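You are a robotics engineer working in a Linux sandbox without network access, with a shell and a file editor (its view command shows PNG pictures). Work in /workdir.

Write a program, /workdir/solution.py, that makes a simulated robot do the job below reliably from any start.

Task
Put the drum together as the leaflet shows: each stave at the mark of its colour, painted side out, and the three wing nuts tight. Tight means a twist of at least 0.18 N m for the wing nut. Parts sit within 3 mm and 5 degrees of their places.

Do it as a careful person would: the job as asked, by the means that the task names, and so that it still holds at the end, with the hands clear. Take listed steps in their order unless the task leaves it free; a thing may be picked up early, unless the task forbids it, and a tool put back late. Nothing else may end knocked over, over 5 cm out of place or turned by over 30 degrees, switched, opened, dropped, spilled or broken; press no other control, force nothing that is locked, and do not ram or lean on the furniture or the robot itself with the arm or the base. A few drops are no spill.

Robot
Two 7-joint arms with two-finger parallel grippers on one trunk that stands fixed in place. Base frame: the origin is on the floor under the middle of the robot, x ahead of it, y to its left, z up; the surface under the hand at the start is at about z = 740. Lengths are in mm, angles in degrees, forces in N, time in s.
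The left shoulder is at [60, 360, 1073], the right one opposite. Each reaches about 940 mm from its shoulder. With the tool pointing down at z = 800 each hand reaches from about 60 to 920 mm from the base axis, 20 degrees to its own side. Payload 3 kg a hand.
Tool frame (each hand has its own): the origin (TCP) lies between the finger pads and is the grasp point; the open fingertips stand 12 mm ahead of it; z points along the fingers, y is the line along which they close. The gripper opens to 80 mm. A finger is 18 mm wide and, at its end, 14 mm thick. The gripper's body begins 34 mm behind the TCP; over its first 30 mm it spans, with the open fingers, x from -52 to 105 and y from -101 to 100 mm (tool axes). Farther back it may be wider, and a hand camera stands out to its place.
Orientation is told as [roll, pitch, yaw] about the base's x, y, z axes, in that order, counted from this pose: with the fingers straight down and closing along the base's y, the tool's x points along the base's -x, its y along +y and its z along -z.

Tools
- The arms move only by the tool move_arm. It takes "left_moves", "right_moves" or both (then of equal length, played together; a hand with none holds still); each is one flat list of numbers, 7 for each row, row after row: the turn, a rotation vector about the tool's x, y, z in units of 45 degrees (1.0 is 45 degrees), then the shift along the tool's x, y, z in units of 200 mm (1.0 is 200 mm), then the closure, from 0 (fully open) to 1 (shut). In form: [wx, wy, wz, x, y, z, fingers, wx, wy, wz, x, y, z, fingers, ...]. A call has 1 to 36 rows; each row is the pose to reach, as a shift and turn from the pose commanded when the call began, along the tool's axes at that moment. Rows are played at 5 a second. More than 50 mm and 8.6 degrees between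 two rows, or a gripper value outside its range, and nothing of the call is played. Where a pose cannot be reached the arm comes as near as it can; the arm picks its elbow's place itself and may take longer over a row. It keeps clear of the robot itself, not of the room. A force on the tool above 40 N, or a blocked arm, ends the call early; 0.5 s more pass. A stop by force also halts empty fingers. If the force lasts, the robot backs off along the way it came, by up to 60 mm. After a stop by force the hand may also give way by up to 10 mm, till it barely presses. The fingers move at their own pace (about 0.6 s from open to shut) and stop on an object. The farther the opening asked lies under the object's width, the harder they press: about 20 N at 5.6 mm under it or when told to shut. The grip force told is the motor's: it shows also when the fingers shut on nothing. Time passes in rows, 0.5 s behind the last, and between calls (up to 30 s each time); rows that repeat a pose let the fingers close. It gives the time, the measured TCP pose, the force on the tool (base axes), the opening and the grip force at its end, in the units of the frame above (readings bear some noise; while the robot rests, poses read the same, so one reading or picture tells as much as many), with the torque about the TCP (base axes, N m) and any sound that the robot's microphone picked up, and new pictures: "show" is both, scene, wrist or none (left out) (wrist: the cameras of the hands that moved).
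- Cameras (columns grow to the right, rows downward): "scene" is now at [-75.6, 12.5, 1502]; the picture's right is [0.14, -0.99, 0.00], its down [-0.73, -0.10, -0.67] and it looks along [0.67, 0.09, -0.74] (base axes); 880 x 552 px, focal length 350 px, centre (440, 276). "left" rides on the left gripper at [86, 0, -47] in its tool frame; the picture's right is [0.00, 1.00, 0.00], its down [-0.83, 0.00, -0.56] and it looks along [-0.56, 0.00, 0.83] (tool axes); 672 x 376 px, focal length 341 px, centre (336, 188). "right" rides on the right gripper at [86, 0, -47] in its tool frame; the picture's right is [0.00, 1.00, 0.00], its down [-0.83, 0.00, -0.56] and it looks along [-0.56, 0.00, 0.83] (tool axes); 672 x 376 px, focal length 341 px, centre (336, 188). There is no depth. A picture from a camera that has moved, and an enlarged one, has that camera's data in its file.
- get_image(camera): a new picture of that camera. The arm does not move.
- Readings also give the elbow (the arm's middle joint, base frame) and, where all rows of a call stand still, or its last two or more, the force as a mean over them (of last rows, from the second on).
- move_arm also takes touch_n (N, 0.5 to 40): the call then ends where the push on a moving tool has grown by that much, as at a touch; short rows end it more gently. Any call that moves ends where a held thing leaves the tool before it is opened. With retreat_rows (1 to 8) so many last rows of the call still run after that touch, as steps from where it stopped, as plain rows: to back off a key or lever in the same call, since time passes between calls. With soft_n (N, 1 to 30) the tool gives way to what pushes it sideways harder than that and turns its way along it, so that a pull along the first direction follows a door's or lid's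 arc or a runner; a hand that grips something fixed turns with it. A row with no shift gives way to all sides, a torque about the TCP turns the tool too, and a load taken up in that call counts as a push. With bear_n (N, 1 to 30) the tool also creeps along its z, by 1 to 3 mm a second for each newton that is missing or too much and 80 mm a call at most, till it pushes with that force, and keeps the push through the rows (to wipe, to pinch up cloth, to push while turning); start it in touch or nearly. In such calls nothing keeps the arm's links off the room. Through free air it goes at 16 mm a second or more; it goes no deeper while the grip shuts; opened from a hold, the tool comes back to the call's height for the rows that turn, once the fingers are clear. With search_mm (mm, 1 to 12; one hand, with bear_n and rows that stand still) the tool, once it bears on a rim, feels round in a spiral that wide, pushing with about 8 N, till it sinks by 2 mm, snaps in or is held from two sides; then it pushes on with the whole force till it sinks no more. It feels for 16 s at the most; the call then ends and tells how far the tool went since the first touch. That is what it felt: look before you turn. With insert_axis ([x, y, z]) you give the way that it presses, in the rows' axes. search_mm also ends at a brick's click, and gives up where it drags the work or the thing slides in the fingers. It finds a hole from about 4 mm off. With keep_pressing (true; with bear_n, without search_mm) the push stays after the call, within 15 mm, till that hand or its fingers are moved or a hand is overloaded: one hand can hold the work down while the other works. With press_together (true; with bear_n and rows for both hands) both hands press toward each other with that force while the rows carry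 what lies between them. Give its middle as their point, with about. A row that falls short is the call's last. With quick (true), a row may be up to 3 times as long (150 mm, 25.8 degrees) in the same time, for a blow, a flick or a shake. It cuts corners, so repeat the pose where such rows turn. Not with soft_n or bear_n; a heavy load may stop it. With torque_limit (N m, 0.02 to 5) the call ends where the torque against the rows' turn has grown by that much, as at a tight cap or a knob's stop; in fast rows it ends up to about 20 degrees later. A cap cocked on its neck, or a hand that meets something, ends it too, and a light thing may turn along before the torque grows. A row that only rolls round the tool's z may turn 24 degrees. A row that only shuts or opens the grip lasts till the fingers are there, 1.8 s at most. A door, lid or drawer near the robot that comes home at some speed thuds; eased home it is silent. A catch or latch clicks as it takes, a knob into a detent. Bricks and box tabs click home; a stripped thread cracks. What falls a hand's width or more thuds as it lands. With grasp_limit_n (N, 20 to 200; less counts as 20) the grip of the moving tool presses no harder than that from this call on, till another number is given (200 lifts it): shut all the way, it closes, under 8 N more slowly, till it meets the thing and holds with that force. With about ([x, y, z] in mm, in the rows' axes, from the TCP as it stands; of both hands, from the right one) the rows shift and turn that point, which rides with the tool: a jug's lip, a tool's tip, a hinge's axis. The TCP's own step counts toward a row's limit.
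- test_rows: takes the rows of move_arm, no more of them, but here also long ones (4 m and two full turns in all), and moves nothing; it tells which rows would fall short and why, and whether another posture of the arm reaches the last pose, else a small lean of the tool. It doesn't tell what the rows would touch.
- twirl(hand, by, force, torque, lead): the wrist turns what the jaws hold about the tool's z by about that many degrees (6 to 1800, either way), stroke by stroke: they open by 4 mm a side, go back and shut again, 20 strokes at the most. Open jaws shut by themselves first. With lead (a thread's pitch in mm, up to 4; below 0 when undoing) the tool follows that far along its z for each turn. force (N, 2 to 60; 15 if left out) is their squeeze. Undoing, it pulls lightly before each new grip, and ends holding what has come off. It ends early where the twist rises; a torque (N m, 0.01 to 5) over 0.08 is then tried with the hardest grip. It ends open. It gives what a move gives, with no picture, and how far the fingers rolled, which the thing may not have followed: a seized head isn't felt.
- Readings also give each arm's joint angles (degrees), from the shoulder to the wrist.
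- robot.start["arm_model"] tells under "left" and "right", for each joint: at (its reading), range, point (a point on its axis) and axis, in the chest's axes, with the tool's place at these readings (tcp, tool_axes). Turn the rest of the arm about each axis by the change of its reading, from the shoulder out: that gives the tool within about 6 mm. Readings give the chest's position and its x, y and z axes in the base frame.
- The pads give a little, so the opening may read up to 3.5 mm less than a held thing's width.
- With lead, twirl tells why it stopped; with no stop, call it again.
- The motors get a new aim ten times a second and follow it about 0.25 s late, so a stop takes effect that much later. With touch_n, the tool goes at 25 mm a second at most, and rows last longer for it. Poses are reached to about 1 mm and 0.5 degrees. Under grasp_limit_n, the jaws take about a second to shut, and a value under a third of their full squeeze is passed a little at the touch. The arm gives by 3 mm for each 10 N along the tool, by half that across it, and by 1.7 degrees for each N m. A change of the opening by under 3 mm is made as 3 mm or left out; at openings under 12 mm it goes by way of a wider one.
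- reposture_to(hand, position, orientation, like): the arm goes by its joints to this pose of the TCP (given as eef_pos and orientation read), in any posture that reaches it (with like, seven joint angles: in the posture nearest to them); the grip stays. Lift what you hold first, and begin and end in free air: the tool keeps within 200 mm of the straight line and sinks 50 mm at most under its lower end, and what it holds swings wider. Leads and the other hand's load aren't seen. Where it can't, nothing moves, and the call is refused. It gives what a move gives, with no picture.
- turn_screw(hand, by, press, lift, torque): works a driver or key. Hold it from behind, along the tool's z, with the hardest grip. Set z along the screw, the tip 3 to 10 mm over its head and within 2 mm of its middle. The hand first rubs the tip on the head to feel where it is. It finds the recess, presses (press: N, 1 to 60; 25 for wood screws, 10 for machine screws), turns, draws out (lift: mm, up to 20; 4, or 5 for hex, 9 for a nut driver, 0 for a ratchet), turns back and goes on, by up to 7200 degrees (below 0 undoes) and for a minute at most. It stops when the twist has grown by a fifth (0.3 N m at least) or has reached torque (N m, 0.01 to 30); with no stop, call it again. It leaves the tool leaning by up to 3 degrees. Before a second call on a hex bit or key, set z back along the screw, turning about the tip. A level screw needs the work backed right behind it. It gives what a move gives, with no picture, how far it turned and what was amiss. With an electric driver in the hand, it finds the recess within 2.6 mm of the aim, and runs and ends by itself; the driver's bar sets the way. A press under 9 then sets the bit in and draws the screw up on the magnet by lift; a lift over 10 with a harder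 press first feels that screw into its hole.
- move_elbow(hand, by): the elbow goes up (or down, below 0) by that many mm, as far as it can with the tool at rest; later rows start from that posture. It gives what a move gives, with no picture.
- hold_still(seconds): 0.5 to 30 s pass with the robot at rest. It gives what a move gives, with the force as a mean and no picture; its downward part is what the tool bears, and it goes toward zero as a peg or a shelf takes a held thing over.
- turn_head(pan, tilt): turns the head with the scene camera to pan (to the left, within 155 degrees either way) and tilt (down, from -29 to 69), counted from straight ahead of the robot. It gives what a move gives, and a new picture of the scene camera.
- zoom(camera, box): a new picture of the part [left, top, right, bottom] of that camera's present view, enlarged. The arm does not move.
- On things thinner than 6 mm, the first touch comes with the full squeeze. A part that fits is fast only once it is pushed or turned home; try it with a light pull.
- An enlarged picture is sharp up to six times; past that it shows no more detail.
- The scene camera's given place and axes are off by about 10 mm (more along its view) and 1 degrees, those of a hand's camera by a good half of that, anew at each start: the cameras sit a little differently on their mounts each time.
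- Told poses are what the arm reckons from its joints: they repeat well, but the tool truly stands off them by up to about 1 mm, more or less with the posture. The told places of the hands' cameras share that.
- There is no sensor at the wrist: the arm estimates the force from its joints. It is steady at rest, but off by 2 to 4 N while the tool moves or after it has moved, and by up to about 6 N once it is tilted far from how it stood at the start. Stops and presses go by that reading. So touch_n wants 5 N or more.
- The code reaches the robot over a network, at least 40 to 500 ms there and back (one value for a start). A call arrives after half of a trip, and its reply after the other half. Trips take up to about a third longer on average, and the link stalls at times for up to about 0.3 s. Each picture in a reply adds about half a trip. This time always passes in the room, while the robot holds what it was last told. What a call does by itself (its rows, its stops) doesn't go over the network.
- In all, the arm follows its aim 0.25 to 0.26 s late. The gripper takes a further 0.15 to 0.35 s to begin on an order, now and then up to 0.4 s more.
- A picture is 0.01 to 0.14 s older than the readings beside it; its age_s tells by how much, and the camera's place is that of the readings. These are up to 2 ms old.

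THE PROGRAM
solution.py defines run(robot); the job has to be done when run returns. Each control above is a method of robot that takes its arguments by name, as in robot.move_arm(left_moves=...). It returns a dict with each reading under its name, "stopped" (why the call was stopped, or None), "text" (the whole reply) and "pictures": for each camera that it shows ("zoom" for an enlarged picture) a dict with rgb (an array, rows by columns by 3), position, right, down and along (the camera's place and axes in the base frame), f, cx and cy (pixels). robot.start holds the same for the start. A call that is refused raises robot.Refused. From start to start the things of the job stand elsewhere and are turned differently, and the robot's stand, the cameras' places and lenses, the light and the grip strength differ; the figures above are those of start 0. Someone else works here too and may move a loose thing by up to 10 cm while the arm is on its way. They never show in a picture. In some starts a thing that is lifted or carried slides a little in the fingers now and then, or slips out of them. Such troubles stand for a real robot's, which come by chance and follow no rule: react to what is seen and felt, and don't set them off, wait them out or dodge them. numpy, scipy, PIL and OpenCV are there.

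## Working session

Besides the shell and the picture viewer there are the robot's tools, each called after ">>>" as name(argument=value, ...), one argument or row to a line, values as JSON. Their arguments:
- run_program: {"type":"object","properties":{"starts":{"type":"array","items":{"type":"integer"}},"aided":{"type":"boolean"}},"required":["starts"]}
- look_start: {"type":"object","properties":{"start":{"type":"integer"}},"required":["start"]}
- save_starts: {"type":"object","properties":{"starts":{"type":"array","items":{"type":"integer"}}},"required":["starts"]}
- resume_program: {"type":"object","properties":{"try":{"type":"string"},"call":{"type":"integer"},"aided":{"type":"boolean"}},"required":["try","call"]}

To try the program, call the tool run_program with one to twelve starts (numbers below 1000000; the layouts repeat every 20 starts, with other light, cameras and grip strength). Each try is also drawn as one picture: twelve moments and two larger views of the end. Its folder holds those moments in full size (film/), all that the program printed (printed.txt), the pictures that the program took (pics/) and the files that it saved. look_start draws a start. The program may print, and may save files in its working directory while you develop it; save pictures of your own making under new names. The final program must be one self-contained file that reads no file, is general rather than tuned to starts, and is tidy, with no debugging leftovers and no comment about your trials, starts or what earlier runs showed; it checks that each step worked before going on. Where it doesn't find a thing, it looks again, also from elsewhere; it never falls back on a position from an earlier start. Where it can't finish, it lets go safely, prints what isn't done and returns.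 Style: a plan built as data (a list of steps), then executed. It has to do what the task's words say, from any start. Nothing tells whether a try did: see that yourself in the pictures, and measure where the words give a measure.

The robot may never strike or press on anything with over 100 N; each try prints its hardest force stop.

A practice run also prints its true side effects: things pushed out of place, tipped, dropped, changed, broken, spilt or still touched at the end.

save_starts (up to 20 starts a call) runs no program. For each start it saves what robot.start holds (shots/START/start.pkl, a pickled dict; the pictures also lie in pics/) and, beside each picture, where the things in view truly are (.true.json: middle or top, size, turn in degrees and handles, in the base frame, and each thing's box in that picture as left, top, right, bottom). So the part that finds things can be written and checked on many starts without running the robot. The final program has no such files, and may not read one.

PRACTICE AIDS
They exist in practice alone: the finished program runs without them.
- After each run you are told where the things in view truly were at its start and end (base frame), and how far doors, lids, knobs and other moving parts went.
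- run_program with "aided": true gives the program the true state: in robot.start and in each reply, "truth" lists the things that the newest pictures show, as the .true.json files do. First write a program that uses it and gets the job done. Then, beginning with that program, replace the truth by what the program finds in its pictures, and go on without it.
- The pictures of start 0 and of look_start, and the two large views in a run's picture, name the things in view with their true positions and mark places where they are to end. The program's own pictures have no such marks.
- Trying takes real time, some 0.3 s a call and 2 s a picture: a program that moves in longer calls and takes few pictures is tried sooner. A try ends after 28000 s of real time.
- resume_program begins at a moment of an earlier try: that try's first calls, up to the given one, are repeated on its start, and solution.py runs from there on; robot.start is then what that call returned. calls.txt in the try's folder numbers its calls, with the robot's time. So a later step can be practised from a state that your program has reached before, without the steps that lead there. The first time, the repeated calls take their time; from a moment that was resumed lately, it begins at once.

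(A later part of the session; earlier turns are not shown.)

View /workdir/v/a.png

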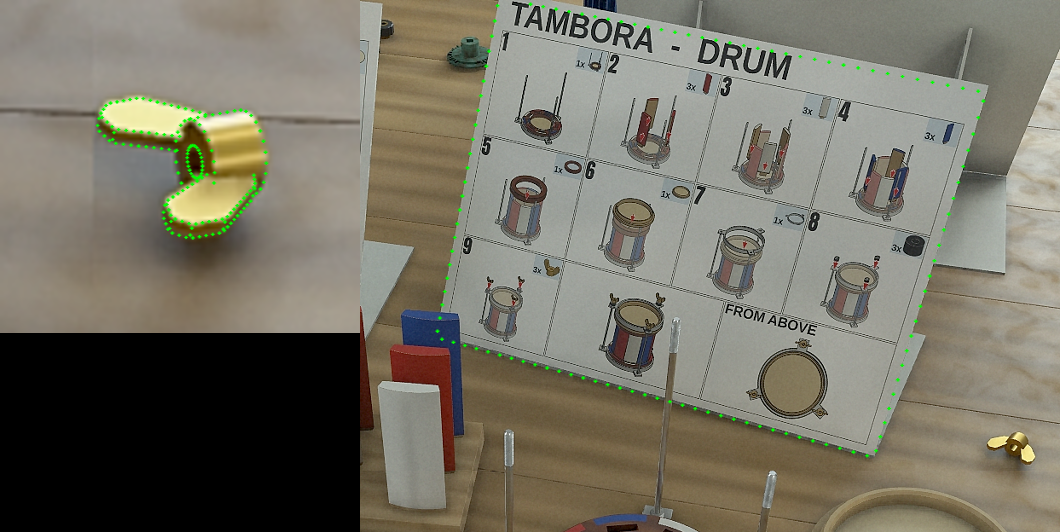

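```bash
cd /workdir && wc -l src/*.py && cat src/a_geom.py src/b_shapes.py
```

```text
   116 src/a_geom.py
   148 src/b_shapes.py
   345 src/c_vision.py
   290 src/d_arm.py
   168 src/e_find.py
   296 src/f_bench.py
   325 src/g_moves.py
   398 src/h_work.py
  2086 total
"""Puts the drum together: staves, bearing ring, head, hoop, buffers and wing nuts.

Every part has a model of its edges, which is fitted to the pictures of the scene camera and of
the hands' cameras. Lengths are in mm and angles in degrees; a pose is a 4 x 4 matrix.
"""
import contextlib
import itertools

import cv2
import numpy as np
from scipy import ndimage
from scipy.optimize import least_squares
from scipy.spatial import cKDTree
from scipy.spatial.transform import Rotation

# ---------------------------------------------------------------- geometry

X, Y, Z = np.eye(3)
FINGERS_DOWN = np.diag([-1.0, 1.0, -1.0])
HANDS = ("left", "right")


class Trouble(Exception):
    """A step did not go as it should."""


def other(hand):
    return HANDS[hand == "left"]


def unit(v):
    v = np.asarray(v, float)
    return v / np.maximum(np.linalg.norm(v, axis=-1, keepdims=True), 1e-12)


def norm(v):
    return float(np.linalg.norm(v))


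def turn(vector):
    return Rotation.from_rotvec(vector, degrees=True).as_matrix()


def turn_of(matrix):
    return Rotation.from_matrix(matrix[:3, :3]).as_rotvec(degrees=True)


def pose(place=(0, 0, 0), axes=np.eye(3)):
    place, axes = np.asarray(place, float), np.asarray(axes, float)
    out = np.zeros(np.broadcast_shapes(place.shape[:-1], axes.shape[:-2]) + (4, 4))
    out[..., :3, :3], out[..., :3, 3], out[..., 3, 3] = axes, place, 1
    return out


def shift(x=0.0, y=0.0, z=0.0):
    return pose([x, y, z])


def spin(axis, angle):
    return pose(axes=turn(np.multiply.outer(angle, axis)))


def inv(frame):
    return np.linalg.inv(frame)


def apply(frame, points):
    return np.asarray(points, float) @ frame[:3, :3].T + frame[:3, 3]


def at(frame):
    return frame[..., :3, 3]


def heading(v):
    return float(np.degrees(np.arctan2(v[1], v[0])))


def angle(a, b):
    return float(np.degrees(np.arccos(np.clip(unit(a) @ unit(b), -1, 1))))


def wrap(degrees, period=360):
    return (degrees + period / 2) % period - period / 2


def polar(r, degrees, z=0.0):
    a = np.radians(degrees)
    return np.stack(np.broadcast_arrays(r * np.cos(a), r * np.sin(a), float(z)), -1)


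def swing(a, b):
    """The shortest turn that takes direction a to direction b, as a rotation vector."""
    return unit(np.cross(a, b)) * angle(a, b)


def level(frame):
    """The frame with its z set upright."""
    return pose(at(frame), turn(swing(frame[:3, 2], Z)) @ frame[:3, :3])


def span(reach, step):
    n = int(round(reach / step))
    return np.arange(-n, n + 1) * float(step)


def grid(*axes):
    return np.stack(np.meshgrid(*[np.atleast_1d(a) for a in axes], indexing="ij"), -1).reshape(-1, len(axes))


def varied(frame, pivot, offsets):
    """The frame, shifted and turned by each row of offsets in the axes of pivot."""
    offsets = np.asarray(offsets, float)
    return pivot @ pose(offsets[..., :3], turn(offsets[..., 3:])) @ inv(pivot) @ frame


# ---------------------------------------------------------------- shapes


class Shape:
    """Edges to look for, convex solids that hide what is behind them, and points on the surface.

    An edge sample holds its point, its direction and the normals of the two faces that meet there.
    A smooth one shows only as an outline.
    """

    def __init__(self, edges=(), smooth=(), solids=(), cloud=()):
        self.edges = np.reshape(edges, (-1, 4, 3))
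        self.smooth = np.array(smooth, bool)
        self.solids = list(solids)
        self.cloud = np.reshape(cloud, (-1, 3))

    def __add__(self, other):
        return Shape(np.concatenate([self.edges, other.edges]), np.concatenate([self.smooth, other.smooth]),
                     self.solids + other.solids, np.concatenate([self.cloud, other.cloud]))

    def moved(self, frame):
        edges = self.edges @ frame[:3, :3].T
        edges[:, 0] += at(frame)
        return Shape(edges, self.smooth, [s @ inv(frame) for s in self.solids], apply(frame, self.cloud))

    def around(self, count):
        return sum((self.moved(spin(Z, 360 * k / count)) for k in range(count)), Shape())

    def where(self, test):
        keep = test(*self.edges[:, 0].T)
        return Shape(self.edges[keep], self.smooth[keep], self.solids, self.cloud)

    def unseen(self):
        return Shape(solids=self.solids, cloud=self.cloud)


def line(a, b, first, second, step, smooth=False):
    a, b = np.asarray(a, float), np.asarray(b, float)
    n = max(1, int(round(norm(b - a) / step)))
    points = a + (b - a) * (np.arange(n)[:, None] + 0.5) / n
    return Shape(np.stack(np.broadcast_arrays(points, unit(b - a), first, second), 1), [smooth] * n)


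def prism(corners, low, high, step=4.0, hollow=False):
    """An upright prism over a convex outline that runs anticlockwise, or a hole of that form."""
    a = np.column_stack([np.asarray(corners, float)[:, :2], np.zeros(len(corners))])
    b = np.roll(a, -1, 0)
    normals = unit(np.cross(b - a, Z)) * (-1 if hollow else 1)
    shape = Shape()
    for p, q, n, before in zip(a, b, normals, np.roll(normals, 1, 0)):
        shape += line(p + high * Z, q + high * Z, Z, n, step) + line(p + low * Z, q + low * Z, -Z, n, step)
        shape += line(p + low * Z, p + high * Z, before, n, max(step, (high - low) / 24), angle(before, n) < 20)
    if not hollow:
        sides = np.column_stack([normals, -(normals * a).sum(1)])
        shape.solids = [np.vstack([sides, [0, 0, 1, -high], [0, 0, -1, low]])]
        rim = np.concatenate([np.linspace(p, q, int(norm(q - p) / 8) + 1, endpoint=False) for p, q in zip(a, b)])
        rim = rim[np.unique(np.round(rim / 4), axis=0, return_index=True)[1]]
        shape.cloud = np.concatenate([rim + z * Z for z in np.linspace(low, high, int((high - low) / 8) + 2)])
    return shape


def box(xs, ys, zs, step=4.0):
    (x0, x1), (y0, y1) = sorted(xs), sorted(ys)
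    return prism([(x0, y0), (x1, y0), (x1, y1), (x0, y1)], *zs, step=step)


def cylinder(r, low, high, step=4.0, hollow=False):
    n = int(np.clip(2.4 * r, 24, 120))
    return prism(polar(r / np.cos(np.pi / n), np.arange(n) * 360 / n), low, high, step, hollow)


def tube(inner, outer, low, high, step=4.0):
    shape = cylinder(outer, low, high, step) + cylinder(inner, low, high, step, hollow=True)
    radii = np.array([1.01 * inner, outer, outer, 1.01 * inner])
    sectors = prism(polar(radii, [-7.5, -7.5, 7.5, 7.5]), low, high).unseen().around(24)
    shape.solids = sectors.solids
    shape.cloud = np.concatenate([shape.cloud, shape.cloud * [inner / outer, inner / outer, 1]])
    return shape


def drawn(points, step=3.0):
    """A line drawn on a level face."""
    return sum((line(a, b, Z, Z, step) for a, b in zip(points[:-1], points[1:])), Shape())


BASE_HEIGHT, SLOT_RADIUS, ROD_RADIUS, ROD_HEIGHT = 26.4, 63.35, 99.0, 200.0
STAVE_LENGTH, TENON, PITCH = 120.0, 12.0, 1.0
THREAD = cylinder(3, -30, -0.9, 1.2).where(lambda x, y, z: z > -29.9)
RACK_HEIGHT, RACK_PLACES = 20.0, grid([-78, 0, 78], [-46, 0, 46])


def base_shape():
    """Origin on the table under the axis, x toward a rod."""
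    top = BASE_HEIGHT
    slot = drawn([[59.9, -12, top], [66.8, -12, top], [66.8, 12, top], [59.9, 12, top], [59.9, -12, top]])
    arc = np.linspace(-16.2, 16.2, 9)
    for inner, outer in (51.5, 58.2), (71.1, 79.2):
        slot += drawn(np.concatenate([polar(inner, arc, top), polar(outer, arc[::-1], top), polar(inner, arc[:1], top)]))
    ear = box((86, 110.8), (-12, 12), (4, 7.8), 2.5).where(lambda x, y, z: (x > 88) & (z > 7.7))
    rod = cylinder(2.7, 12, 170).where(lambda x, y, z: abs(z - 92) < 77) + THREAD.moved(shift(z=ROD_HEIGHT))
    body = cylinder(85, 0, 16).where(lambda x, y, z: z > 15.9) + tube(50, 80, 0, top).unseen()
    return slot.moved(spin(Z, 20)).around(9) + (ear + rod.moved(shift(ROD_RADIUS))).around(3) + body


def stave_shape():
    """Origin in the middle of the top end, z up along it, y out of the painted side."""
    outline = np.vstack([[[-20.9, 58, 0], [20.9, 58, 0]], polar(69, np.linspace(70.2, 109.8, 11))]) - [0, 63.5, 0]
    tenon = box((-11.5, 11.5), (-3.2, 2.8), (-STAVE_LENGTH - TENON, -STAVE_LENGTH), 2.5)
    return prism(outline, -STAVE_LENGTH, 0, 2.5) + tenon.where(lambda x, y, z: z < -STAVE_LENGTH - 1)


def nut_shape():
    """Origin under the barrel, z along the thread, the wings along y."""
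    outline = [(8.4, 2.7), (12, 4), (20, 14), (20, 21), (17, 24), (12, 23), (6, 11)]
    wing = prism(outline, -1.75, 1.75, 1.5).moved(pose(axes=np.column_stack([Y, Z, X])))
    return cylinder(8.5, 0, 11, 1.5) + cylinder(3.3, 0, 11, hollow=True).where(lambda x, y, z: abs(z - 5.5) > 5) \
        + wing.where(lambda x, y, z: (y > 8.7) | (z > 11.2)).around(2)


def hoop_shape():
    """Origin under the middle, x toward an ear."""
    ear = box((84, 111), (-12.5, 12.5), (13, 16), 2.5).where(lambda x, y, z: (x > 86) & (z > 15.9))
    hole = cylinder(3.8, 13, 16, hollow=True).where(lambda x, y, z: z > 15.9).moved(shift(ROD_RADIUS))
    wall = tube(79.7, 85.1, 0, 16).where(
        lambda x, y, z: (abs(wrap(np.degrees(np.arctan2(y, x)), 120)) > 9) | (np.hypot(x, y) < 82))
    return wall + (ear + hole).around(3)


def fingers_shape(opening):
    """The fingers in the tool's frame, with the edges that the hand's camera sees of them."""
    y = opening / 2
    finger = line([8.8, y + 1, 9.7], [8.8, y + 13, 9.7], X, X, 1)
    finger += line([8.8, y + 9.05, -6], [8.8, y + 9.05, 8.5], X, X, 0.7) + line([8.8, y + 14.05, -6], [8.8, y + 14.05, 7], X, X, 1)
    finger += box((-8.8, 8.8), (y + 0.5, y + 14), (-7.3, 9.7)).unseen()
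    finger += box((-10.5, 10.5), (y + 2, y + 24), (-34, -7.3)).unseen()
    return finger + finger.moved(pose(axes=np.diag([1.0, -1.0, 1.0])))


BASE, STAVE, NUT, HOOP = base_shape(), stave_shape(), nut_shape(), hoop_shape()
RING = tube(56.6, 78, 0, 21)
HEAD = tube(70.4, 76.5, 8.7, 22) + cylinder(86.3, 0, 8.7)
BUFFER = cylinder(10, 0, 12, 1.5) + cylinder(3.5, 0, 12, hollow=True).where(lambda x, y, z: abs(z - 6) > 5.9)
RACK = box((-115, 115), (-62, 62), (0, RACK_HEIGHT), 6)
FULL_RACK = sum((STAVE.moved(shift(*p, RACK_HEIGHT + STAVE_LENGTH)) for p in RACK_PLACES), RACK.unseen())
LEAFLET = box((0, 2), (-210, 210), (0, 297), 12).where(lambda x, y, z: x < 0.1).moved(shift(z=2) @ spin(Y, 30))
LEAFLET.cloud = apply(spin(Y, 30), grid(0, span(210, 15), np.arange(0, 301, 15)))
```

```bash
cd /workdir && cat src/c_vision.py
```

```text
# ---------------------------------------------------------------- vision

ROUND = ("ring", "head", "buffer")


class Body:
    """A thing with a shape. Its pose is in the base frame, or in the tool's frame while a hand holds it."""

    def __init__(self, kind, shape, frame, hand=None):
        self.kind, self.shape, self.pose, self.hand = kind, shape, frame, hand
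        self.colour, self.placed, self.known = None, False, True

    @property
    def name(self):
        return f"{self.colour} {self.kind}" if self.colour else self.kind


class Mount:
    """How a camera truly sits, from where it is told to be and in its own axes."""

    def __init__(self, frame=np.eye(4)):
        self.pose = frame


class View:
    """A picture, with the poses of the tools, and the fingers and arms as they stood at its time."""

    def __init__(self, picture, mount, tools=None, fingers=(), arms=()):
        self.rgb = np.asarray(picture["rgb"])
        self.f, self.centre = float(picture["f"]), np.array([picture["cx"], picture["cy"]], float)
        u, _, v = np.linalg.svd(np.column_stack([picture[k] for k in ("right", "down", "along")]))
        self.told, self.mount, self.tools = pose(picture["position"], u @ v), mount, tools or {}
        self.fingers, self.arms = list(fingers), list(arms)
        self.size = np.array(self.rgb.shape[1::-1])
        self.image = cv2.GaussianBlur(np.sqrt(self.rgb.astype(np.float32) + 8) * 20, (0, 0), 0.6)
        self.fields, self.explained = {}, None

    @property
    def pose(self):
        return self.told @ self.mount.pose

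    def carrier(self, body):
        return self.tools[body.hand] if body.hand else np.eye(4)

    def pixels(self, local):
        return self.centre + self.f * local[..., :2] / np.maximum(local[..., 2:], 1)

    def project(self, points):
        return self.pixels(apply(inv(self.pose), points))

    def inside(self, pixels, margin=3):
        return ((pixels > margin) & (pixels < self.size - margin)).all(-1)

    def rays(self, pixels):
        flat = (np.asarray(pixels, float) - self.centre) / self.f
        return np.concatenate([flat, np.ones_like(flat[..., :1])], -1) @ self.pose[:3, :3].T

    def on_level(self, pixels, height):
        rays = self.rays(pixels)
        return at(self.pose) + rays * (height - self.pose[2, 3]) / np.minimum(rays[..., 2:], -1e-3)

    def scale(self, point):
        """Pixels to the mm at that point."""
        return self.f / max(apply(inv(self.pose), point)[2], 30)

    def read(self, image, pixels):
        spots = (np.clip(pixels, -9, 9000) - 0.5).astype(np.float32)
        return cv2.remap(image, spots[..., 0], spots[..., 1], cv2.INTER_LINEAR, borderMode=cv2.BORDER_REPLICATE)

    def edge_map(self):
        """The picture's edges, with their direction as a doubled angle, so that clutter cancels."""
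        slopes = [cv2.Sobel(cv2.GaussianBlur(self.image, (0, 0), 0.9), cv2.CV_16S, *order, scale=2) for order in ((1, 0), (0, 1))]
        xx, yy, xy = (np.einsum("ijk,ijk->ij", slopes[a], slopes[b], dtype=np.float32) / 768 for a, b in ((0, 0), (1, 1), (0, 1)))
        power = np.sqrt(xx + yy) + 1e-6
        floor = max(2.5 * float(np.median(power[::3, ::3])), 1.2)
        weight = (cv2.Canny(*slopes, 16 * floor, 24 * floor, L2gradient=True) > 0) * np.minimum(1, power / (2 * floor)) / power ** 2
        edges = np.dstack([(xx - yy) * weight, 2 * xy * weight])
        if self.explained is not None:
            edges[(edges * self.explained).sum(2) > 60 * np.hypot(edges[..., 0], edges[..., 1])] = 0
        return edges

    def field(self, blur):
        """Nearness to the edges."""
        blur = round(1.3 ** round(np.log(max(blur, 1)) / np.log(1.3)), 2)
        if blur not in self.fields:
            edges = self.fields[0] if self.fields else self.edge_map()
            field = cv2.GaussianBlur(edges, (0, 0), blur) * np.float32(2.5 * blur)
            field /= np.maximum(1, np.hypot(field[..., :1], field[..., 1:]))
            self.fields = {**dict(list(self.fields.items())[-2:]), 0: edges, blur: field}
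        return self.fields[blur]

    def agreement(self, points, blur):
        """How well each row of points, which lie along a straight line, runs along the picture's edges."""
        pixels = self.project(points)
        near = self.read(self.field(blur * self.scale(points[len(points) // 2, 0])), pixels)
        return ((near * doubled(pixels[:, -1:] - pixels[:, :1])).sum(2) * self.inside(pixels)).mean(1)

    def discount(self, bodies, others, width=1.2):
        """From now on, leaves out the picture's edges that lie within that width of these bodies' edges."""
        self.fields, self.explained = {}, np.zeros(self.rgb.shape[:2] + (2,), np.int8)
        for body in bodies:
            edges, frame = self.showing(body, others), self.carrier(body) @ body.pose
            ends = [self.project(apply(frame, edges[:, 0] + by * edges[:, 1])) for by in (-3, 3)]
            thickness = max(round(2 * width * self.scale(apply(frame, body.shape.cloud.mean(0)))), 2)
            for first, last, way in zip(*(np.int32(16 * end - 8).tolist() for end in ends), doubled(ends[1] - ends[0])):
                cv2.line(self.explained, first, last, (100 * way).tolist(), thickness, shift=4)

    def hidden(self, points, bodies, own=None):
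        """Which points lie behind the solids of these bodies or behind the robot."""
        eye, out = at(self.pose), np.zeros(len(points), bool)
        for body in list(bodies) + self.fingers + self.arms:
            if not body.shape.solids or not body.known or not len(points):
                continue
            back = inv(self.carrier(body) @ body.pose)
            planes = np.concatenate(body.shape.solids)
            first = np.cumsum([0] + [len(s) for s in body.shape.solids[:-1]])
            source = apply(back, eye)
            rays = apply(back, points) - source
            middle = body.shape.cloud.mean(0)
            size = np.linalg.norm(body.shape.cloud - middle, axis=1).max() + 3
            near = np.linalg.norm(np.cross(unit(rays), middle - source), axis=1) < size
            if near.any():
                room = -planes[:, 3] - planes[:, :3] @ source - (0.3 if body is own else 0)
                slope = rays[near] @ planes[:, :3].T
                reach = room / np.where(abs(slope) < 1e-9, 1e-9, slope)
                enter = np.maximum.reduceat(np.where(slope <= -1e-9, reach, 0), first, 1)
                leave = np.minimum.reduceat(np.where(slope > -1e-9, reach, 0.997), first, 1)
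                out[near] |= (np.maximum(enter, 0) < np.minimum(leave, 0.997)).any(1)
        return out

    def showing(self, body, others):
        """The body's edge samples that this view should show."""
        frame = self.carrier(body) @ body.pose
        edges = body.shape.edges
        keep = facing(edges, body.shape.smooth, apply(inv(frame), at(self.pose)))
        local = apply(inv(self.pose) @ frame, edges[:, 0])
        edges = edges[keep & self.inside(self.pixels(local)) & (local[:, 2] > 20)]
        blockers = [b for b in others if b is not body] + [body]
        return edges[~self.hidden(apply(frame, edges[:, 0]), blockers, body)]

    def colour(self, points, others=()):
        """The middling colour at those of the points that are in sight, or None."""
        pixels = self.project(points)
        pixels = pixels[self.inside(pixels) & ~self.hidden(points, others)]
        return np.median(self.read(self.rgb, pixels[None])[0], 0) if len(pixels) > 2 else None


def doubled(along):
    """The doubled angle of the normal to a way in the picture, as a unit vector."""
    u, v = np.moveaxis(unit(along), -1, 0)
    return np.stack([v * v - u * u, -2 * u * v], -1)


def facing(edges, smooth, eyes):
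    """Which edge samples can show from each eye, all in the shape's own frame."""
    first, second = (eyes @ edges[:, k].T > (edges[:, 0] * edges[:, k]).sum(1) for k in (2, 3))
    return np.where(smooth, first != second, first | second)


def tint(rgb):
    """Log ratios of red and of blue to green."""
    logs = np.log(np.asarray(rgb, np.float32) + 4)
    return logs[..., [0, 2]] - logs[..., 1:2]


PAINTS = {"red": (1.15, -0.2), "blue": (-0.35, 0.58), "white": (0.0, -0.06), "wood": (0.22, -0.42)}


def paint_map(rgb):
    """For each colour, the number of the paint that it is most like."""
    return np.linalg.norm(tint(rgb)[..., None, :] - np.array(list(PAINTS.values()), np.float32), axis=-1).argmin(-1)


def paint_of(rgb):
    return None if rgb is None else list(PAINTS)[paint_map(rgb)]


def scores(view, body, frames, blur, edges=None, most=160):
    """For each pose of the body, how well its edges lie on the picture's, from -1 to 1.

    Without edges, those are taken that face the camera in each pose.
    """
    world = view.carrier(body) @ frames
    free = edges is None
    if free:
        edges = body.shape.edges[~body.shape.smooth]
    edges = edges[np.random.default_rng(0).permutation(len(edges))[:most]].astype(np.float32)
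    out = np.zeros(len(frames))
    if len(edges) < 6:
        return out
    field = view.field(blur * view.scale(apply(world[len(world) // 2], edges[:, 0].mean(0))))
    for start in range(0, len(frames), 2000):
        local = (inv(view.pose) @ world[start:start + 2000]).astype(np.float32)
        points = local[:, :3, :3] @ edges[:, 0].T + local[:, :3, 3:]
        ways = local[:, :3, :3] @ edges[:, 1].T
        du, dv = (ways[:, k] * points[:, 2] - points[:, k] * ways[:, 2] for k in (0, 1))
        pixels = view.pixels(points.transpose(0, 2, 1))
        seen = facing(edges, False, at(inv(local))) if free else np.ones(du.shape, bool)
        use = seen & view.inside(pixels) & (points[:, 2] > 20)
        near = view.read(field, pixels)
        agree = (near[..., 0] * (dv * dv - du * du) - near[..., 1] * 2 * du * dv) / (du * du + dv * dv + 1e-6)
        out[start:start + 2000] = (agree * use).sum(1) / np.maximum(use.sum(1), 0.5 * seen.sum(1) + 1)
    return out


def peaks(frames, values, count, apart, points):
    """The best poses, leaving out those that carry the points to within apart of a better one."""
    spots = frames[:, :3, :3] @ np.transpose(points) + frames[:, :3, 3:]
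    values, out = values.copy(), []
    while len(out) < count and values.max() > 0:
        best = int(values.argmax())
        out.append(frames[best])
        values[np.linalg.norm(spots - spots[best], axis=1).max(1) < apart] = 0
    return out


def support(views, body, others):
    """How much of what should show of the body does show, up to 1; 0 where too little is in sight."""
    total = count = 0
    for view in views:
        edges = view.showing(body, others)
        total += len(edges) * scores(view, body, body.pose[None], 0.45, edges, 600)[0]
        count += len(edges)
    return total / max(count, 30)


def edge_candidates(view, body, edges, reach):
    """For each sample: its pixel, its normal, and the offsets and weights of the picture's edges along that."""
    frame = inv(view.pose) @ view.carrier(body) @ body.pose
    local = apply(frame, edges[:, 0])
    pixels = view.pixels(local)
    along = unit(view.pixels(local + 0.05 * edges[:, 1] @ frame[:3, :3].T) - pixels)
    across = along[:, ::-1] * [1, -1]
    reach = np.clip(reach * view.f / local[:, 2], 2, 30)
    steps = span(reach.max() + 3, 0.5)
    spots = pixels[:, None] + steps[:, None] * across[:, None]
    profile = sum(view.read(view.image, spots + k * along[:, None]) for k in (-2, -1, 0, 1, 2)) / 5
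    slope = np.linalg.norm(ndimage.gaussian_filter1d(profile, 1.4, axis=1, order=1, mode="nearest"), axis=2)
    before, here, after = slope[:, :-2], slope[:, 1:-1], slope[:, 2:]
    strength = here * ((here > before) & (here >= after) & (abs(steps[1:-1]) <= reach[:, None]))
    offset = steps[1:-1] + 0.25 * (before - after) / np.minimum(before - 2 * here + after, -1e-6)
    best = np.argsort(-strength, 1)[:, :4]
    strength, offset = np.take_along_axis(strength, best, 1), np.take_along_axis(offset, best, 1)
    if view.explained is not None:
        spots = np.clip(pixels[:, None] + np.clip(offset, -99, 99)[..., None] * across[:, None], 0, view.size - 1).astype(int)
        strength *= (view.explained[spots[..., 1], spots[..., 0]] * doubled(along)[:, None]).sum(2) < 60
    return pixels, across, offset, strength ** 2 / (strength ** 2 + 3.0 ** 2), reach


def fit(views, bodies, free, others=(), reaches=(3, 1.5, 0.8)):
    """Moves bodies and cameras till the bodies' edges lie on the pictures' edges.

    free maps each body or mount that may move to (pivot, spread): a frame in which it shifts and
    turns, and how far it is likely to along and about those axes. With no bodies, the fingers are fitted.
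    """
    things = list(free)
    first = [t.pose for t in things]
    spread = np.maximum(np.concatenate([free[t][1] for t in things]), 1e-4)
    state, others = np.zeros(len(spread)), list(dict.fromkeys(list(others) + list(bodies)))
    for reach in reaches:
        found = []
        for view in views:
            for body in bodies or view.fingers:
                edges = view.showing(body, others)
                if len(edges):
                    found.append((view, body, edges[:, 0], *edge_candidates(view, body, edges, reach)))
        for narrow in 0.5, 0.4, 0.3, 0.25:
            normal, pull = np.diag(spread ** -2.0), -state / spread ** 2
            for view, body, points, pixels, across, offset, weight, width in found:
                world = apply(view.carrier(body) @ body.pose, points)
                local = apply(inv(view.pose), world)
                miss = offset - ((view.pixels(local) - pixels) * across).sum(1)[:, None]
                sigma = np.maximum(narrow * width, 0.6)
                share = weight * np.exp(-0.5 * (miss / sigma[:, None]) ** 2)
                share /= share.sum(1, keepdims=True) + 0.15
                slope = np.column_stack([across, -(across * local[:, :2]).sum(1) / local[:, 2]]) * view.f / local[:, 2:]
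                slope = slope @ view.pose[:3, :3].T
                rows = np.zeros((len(points), len(state)))
                for thing, carrier, sign in (body, view.carrier(body), 1), (view.mount, view.told, -1):
                    if thing in free:
                        k = 6 * things.index(thing)
                        pivot = carrier @ free[thing][0]
                        lever = np.cross(world - apply(pivot, state[k:k + 3]), slope) * np.pi / 180
                        rows[:, k:k + 6] = sign * np.hstack([slope @ pivot[:3, :3], lever @ pivot[:3, :3]])
                trust = 1 / (1.5 + 0.1 * sigma ** 2)
                normal += rows.T @ (rows * (share.sum(1) * trust)[:, None])
                pull += rows.T @ ((share * miss).sum(1) * trust)
            state += np.linalg.solve(normal, pull)
            for k, thing in enumerate(things):
                thing.pose = varied(first[k], free[thing][0], state[6 * k:6 * k + 6])


def resting(shape, axes, floor):
    """The pose over the origin in which the shape, turned like this, touches the floor."""
    middle = axes @ shape.cloud.mean(0)
    return pose([-middle[0], -middle[1], floor - (shape.cloud @ axes[2]).min()], axes)


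def spread_out(rests, places, yaws):
    """Each of the poses in rests, turned about the upright by each yaw and moved to each place."""
    turned = (spin(Z, np.asarray(yaws, float))[:, None] @ np.reshape(rests, (1, -1, 4, 4))).reshape(-1, 4, 4)
    return (pose(np.column_stack([places[:, :2], np.zeros(len(places))]))[:, None] @ turned).reshape(-1, 4, 4)


def middle_of(body, frame=None):
    return apply(body.pose if frame is None else frame, body.shape.cloud.mean(0))


def landmarks(body):
    """Points that tell the body's poses apart, but for turns that leave it the same."""
    middle, size = body.shape.cloud.mean(0), np.ptp(body.shape.cloud, axis=0)
    ways = np.diag(size) / 2
    return middle + (ways[2:] * size[0] / size[2] if body.kind in ROUND else ways) * np.array([[[1]], [[-1]]])


def displacement(body, frame):
    """How far the body is from that pose, at the worst of its landmarks."""
    return float(np.linalg.norm(apply(body.pose, landmarks(body)) - apply(frame, landmarks(body)), axis=-1).max())


def sharpen(views, body, spread, others, reaches=(3, 1.5, 0.8)):
    """Fits one body about its middle and tells how well it then shows."""
    fit(views, [body], {body: (pose(middle_of(body)), spread)}, others, reaches)
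    return support(views, body, others)


def hunt(views, body, frames, step, turns, spread, others, count=4, nearby=False):
    """Tries the poses, which lie a step apart, refines the best and returns (support, pose), best first.

    With nearby, the poses are so near the body's present one that the same edges show.
    """
    corners = body.shape.cloud.mean(0) + np.diag(np.ptp(body.shape.cloud, axis=0)) / 2
    corners = corners if len(turns) > 1 else corners[2:]
    around = grid(span(step, step / 3), span(step, step / 3), 0, 0, 0, turns)
    edges = [view.showing(body, others) if nearby else None for view in views]
    found, before = [], body.pose
    coarse = sum(scores(v, body, frames, 0.55 * step, e) for v, e in zip(views, edges))
    for frame in peaks(frames, coarse, count, 2.5 * step, corners):
        near = varied(frame, pose(middle_of(body, frame)), around)
        body.pose = near[sum(scores(v, body, near, step / 4, e, 300) for v, e in zip(views, edges)).argmax()]
        found.append((sharpen(views, body, spread, others, (step / 2, step / 4, 0.8)), body.pose))
    body.pose = before
    return sorted(found, key=lambda f: -f[0])
```

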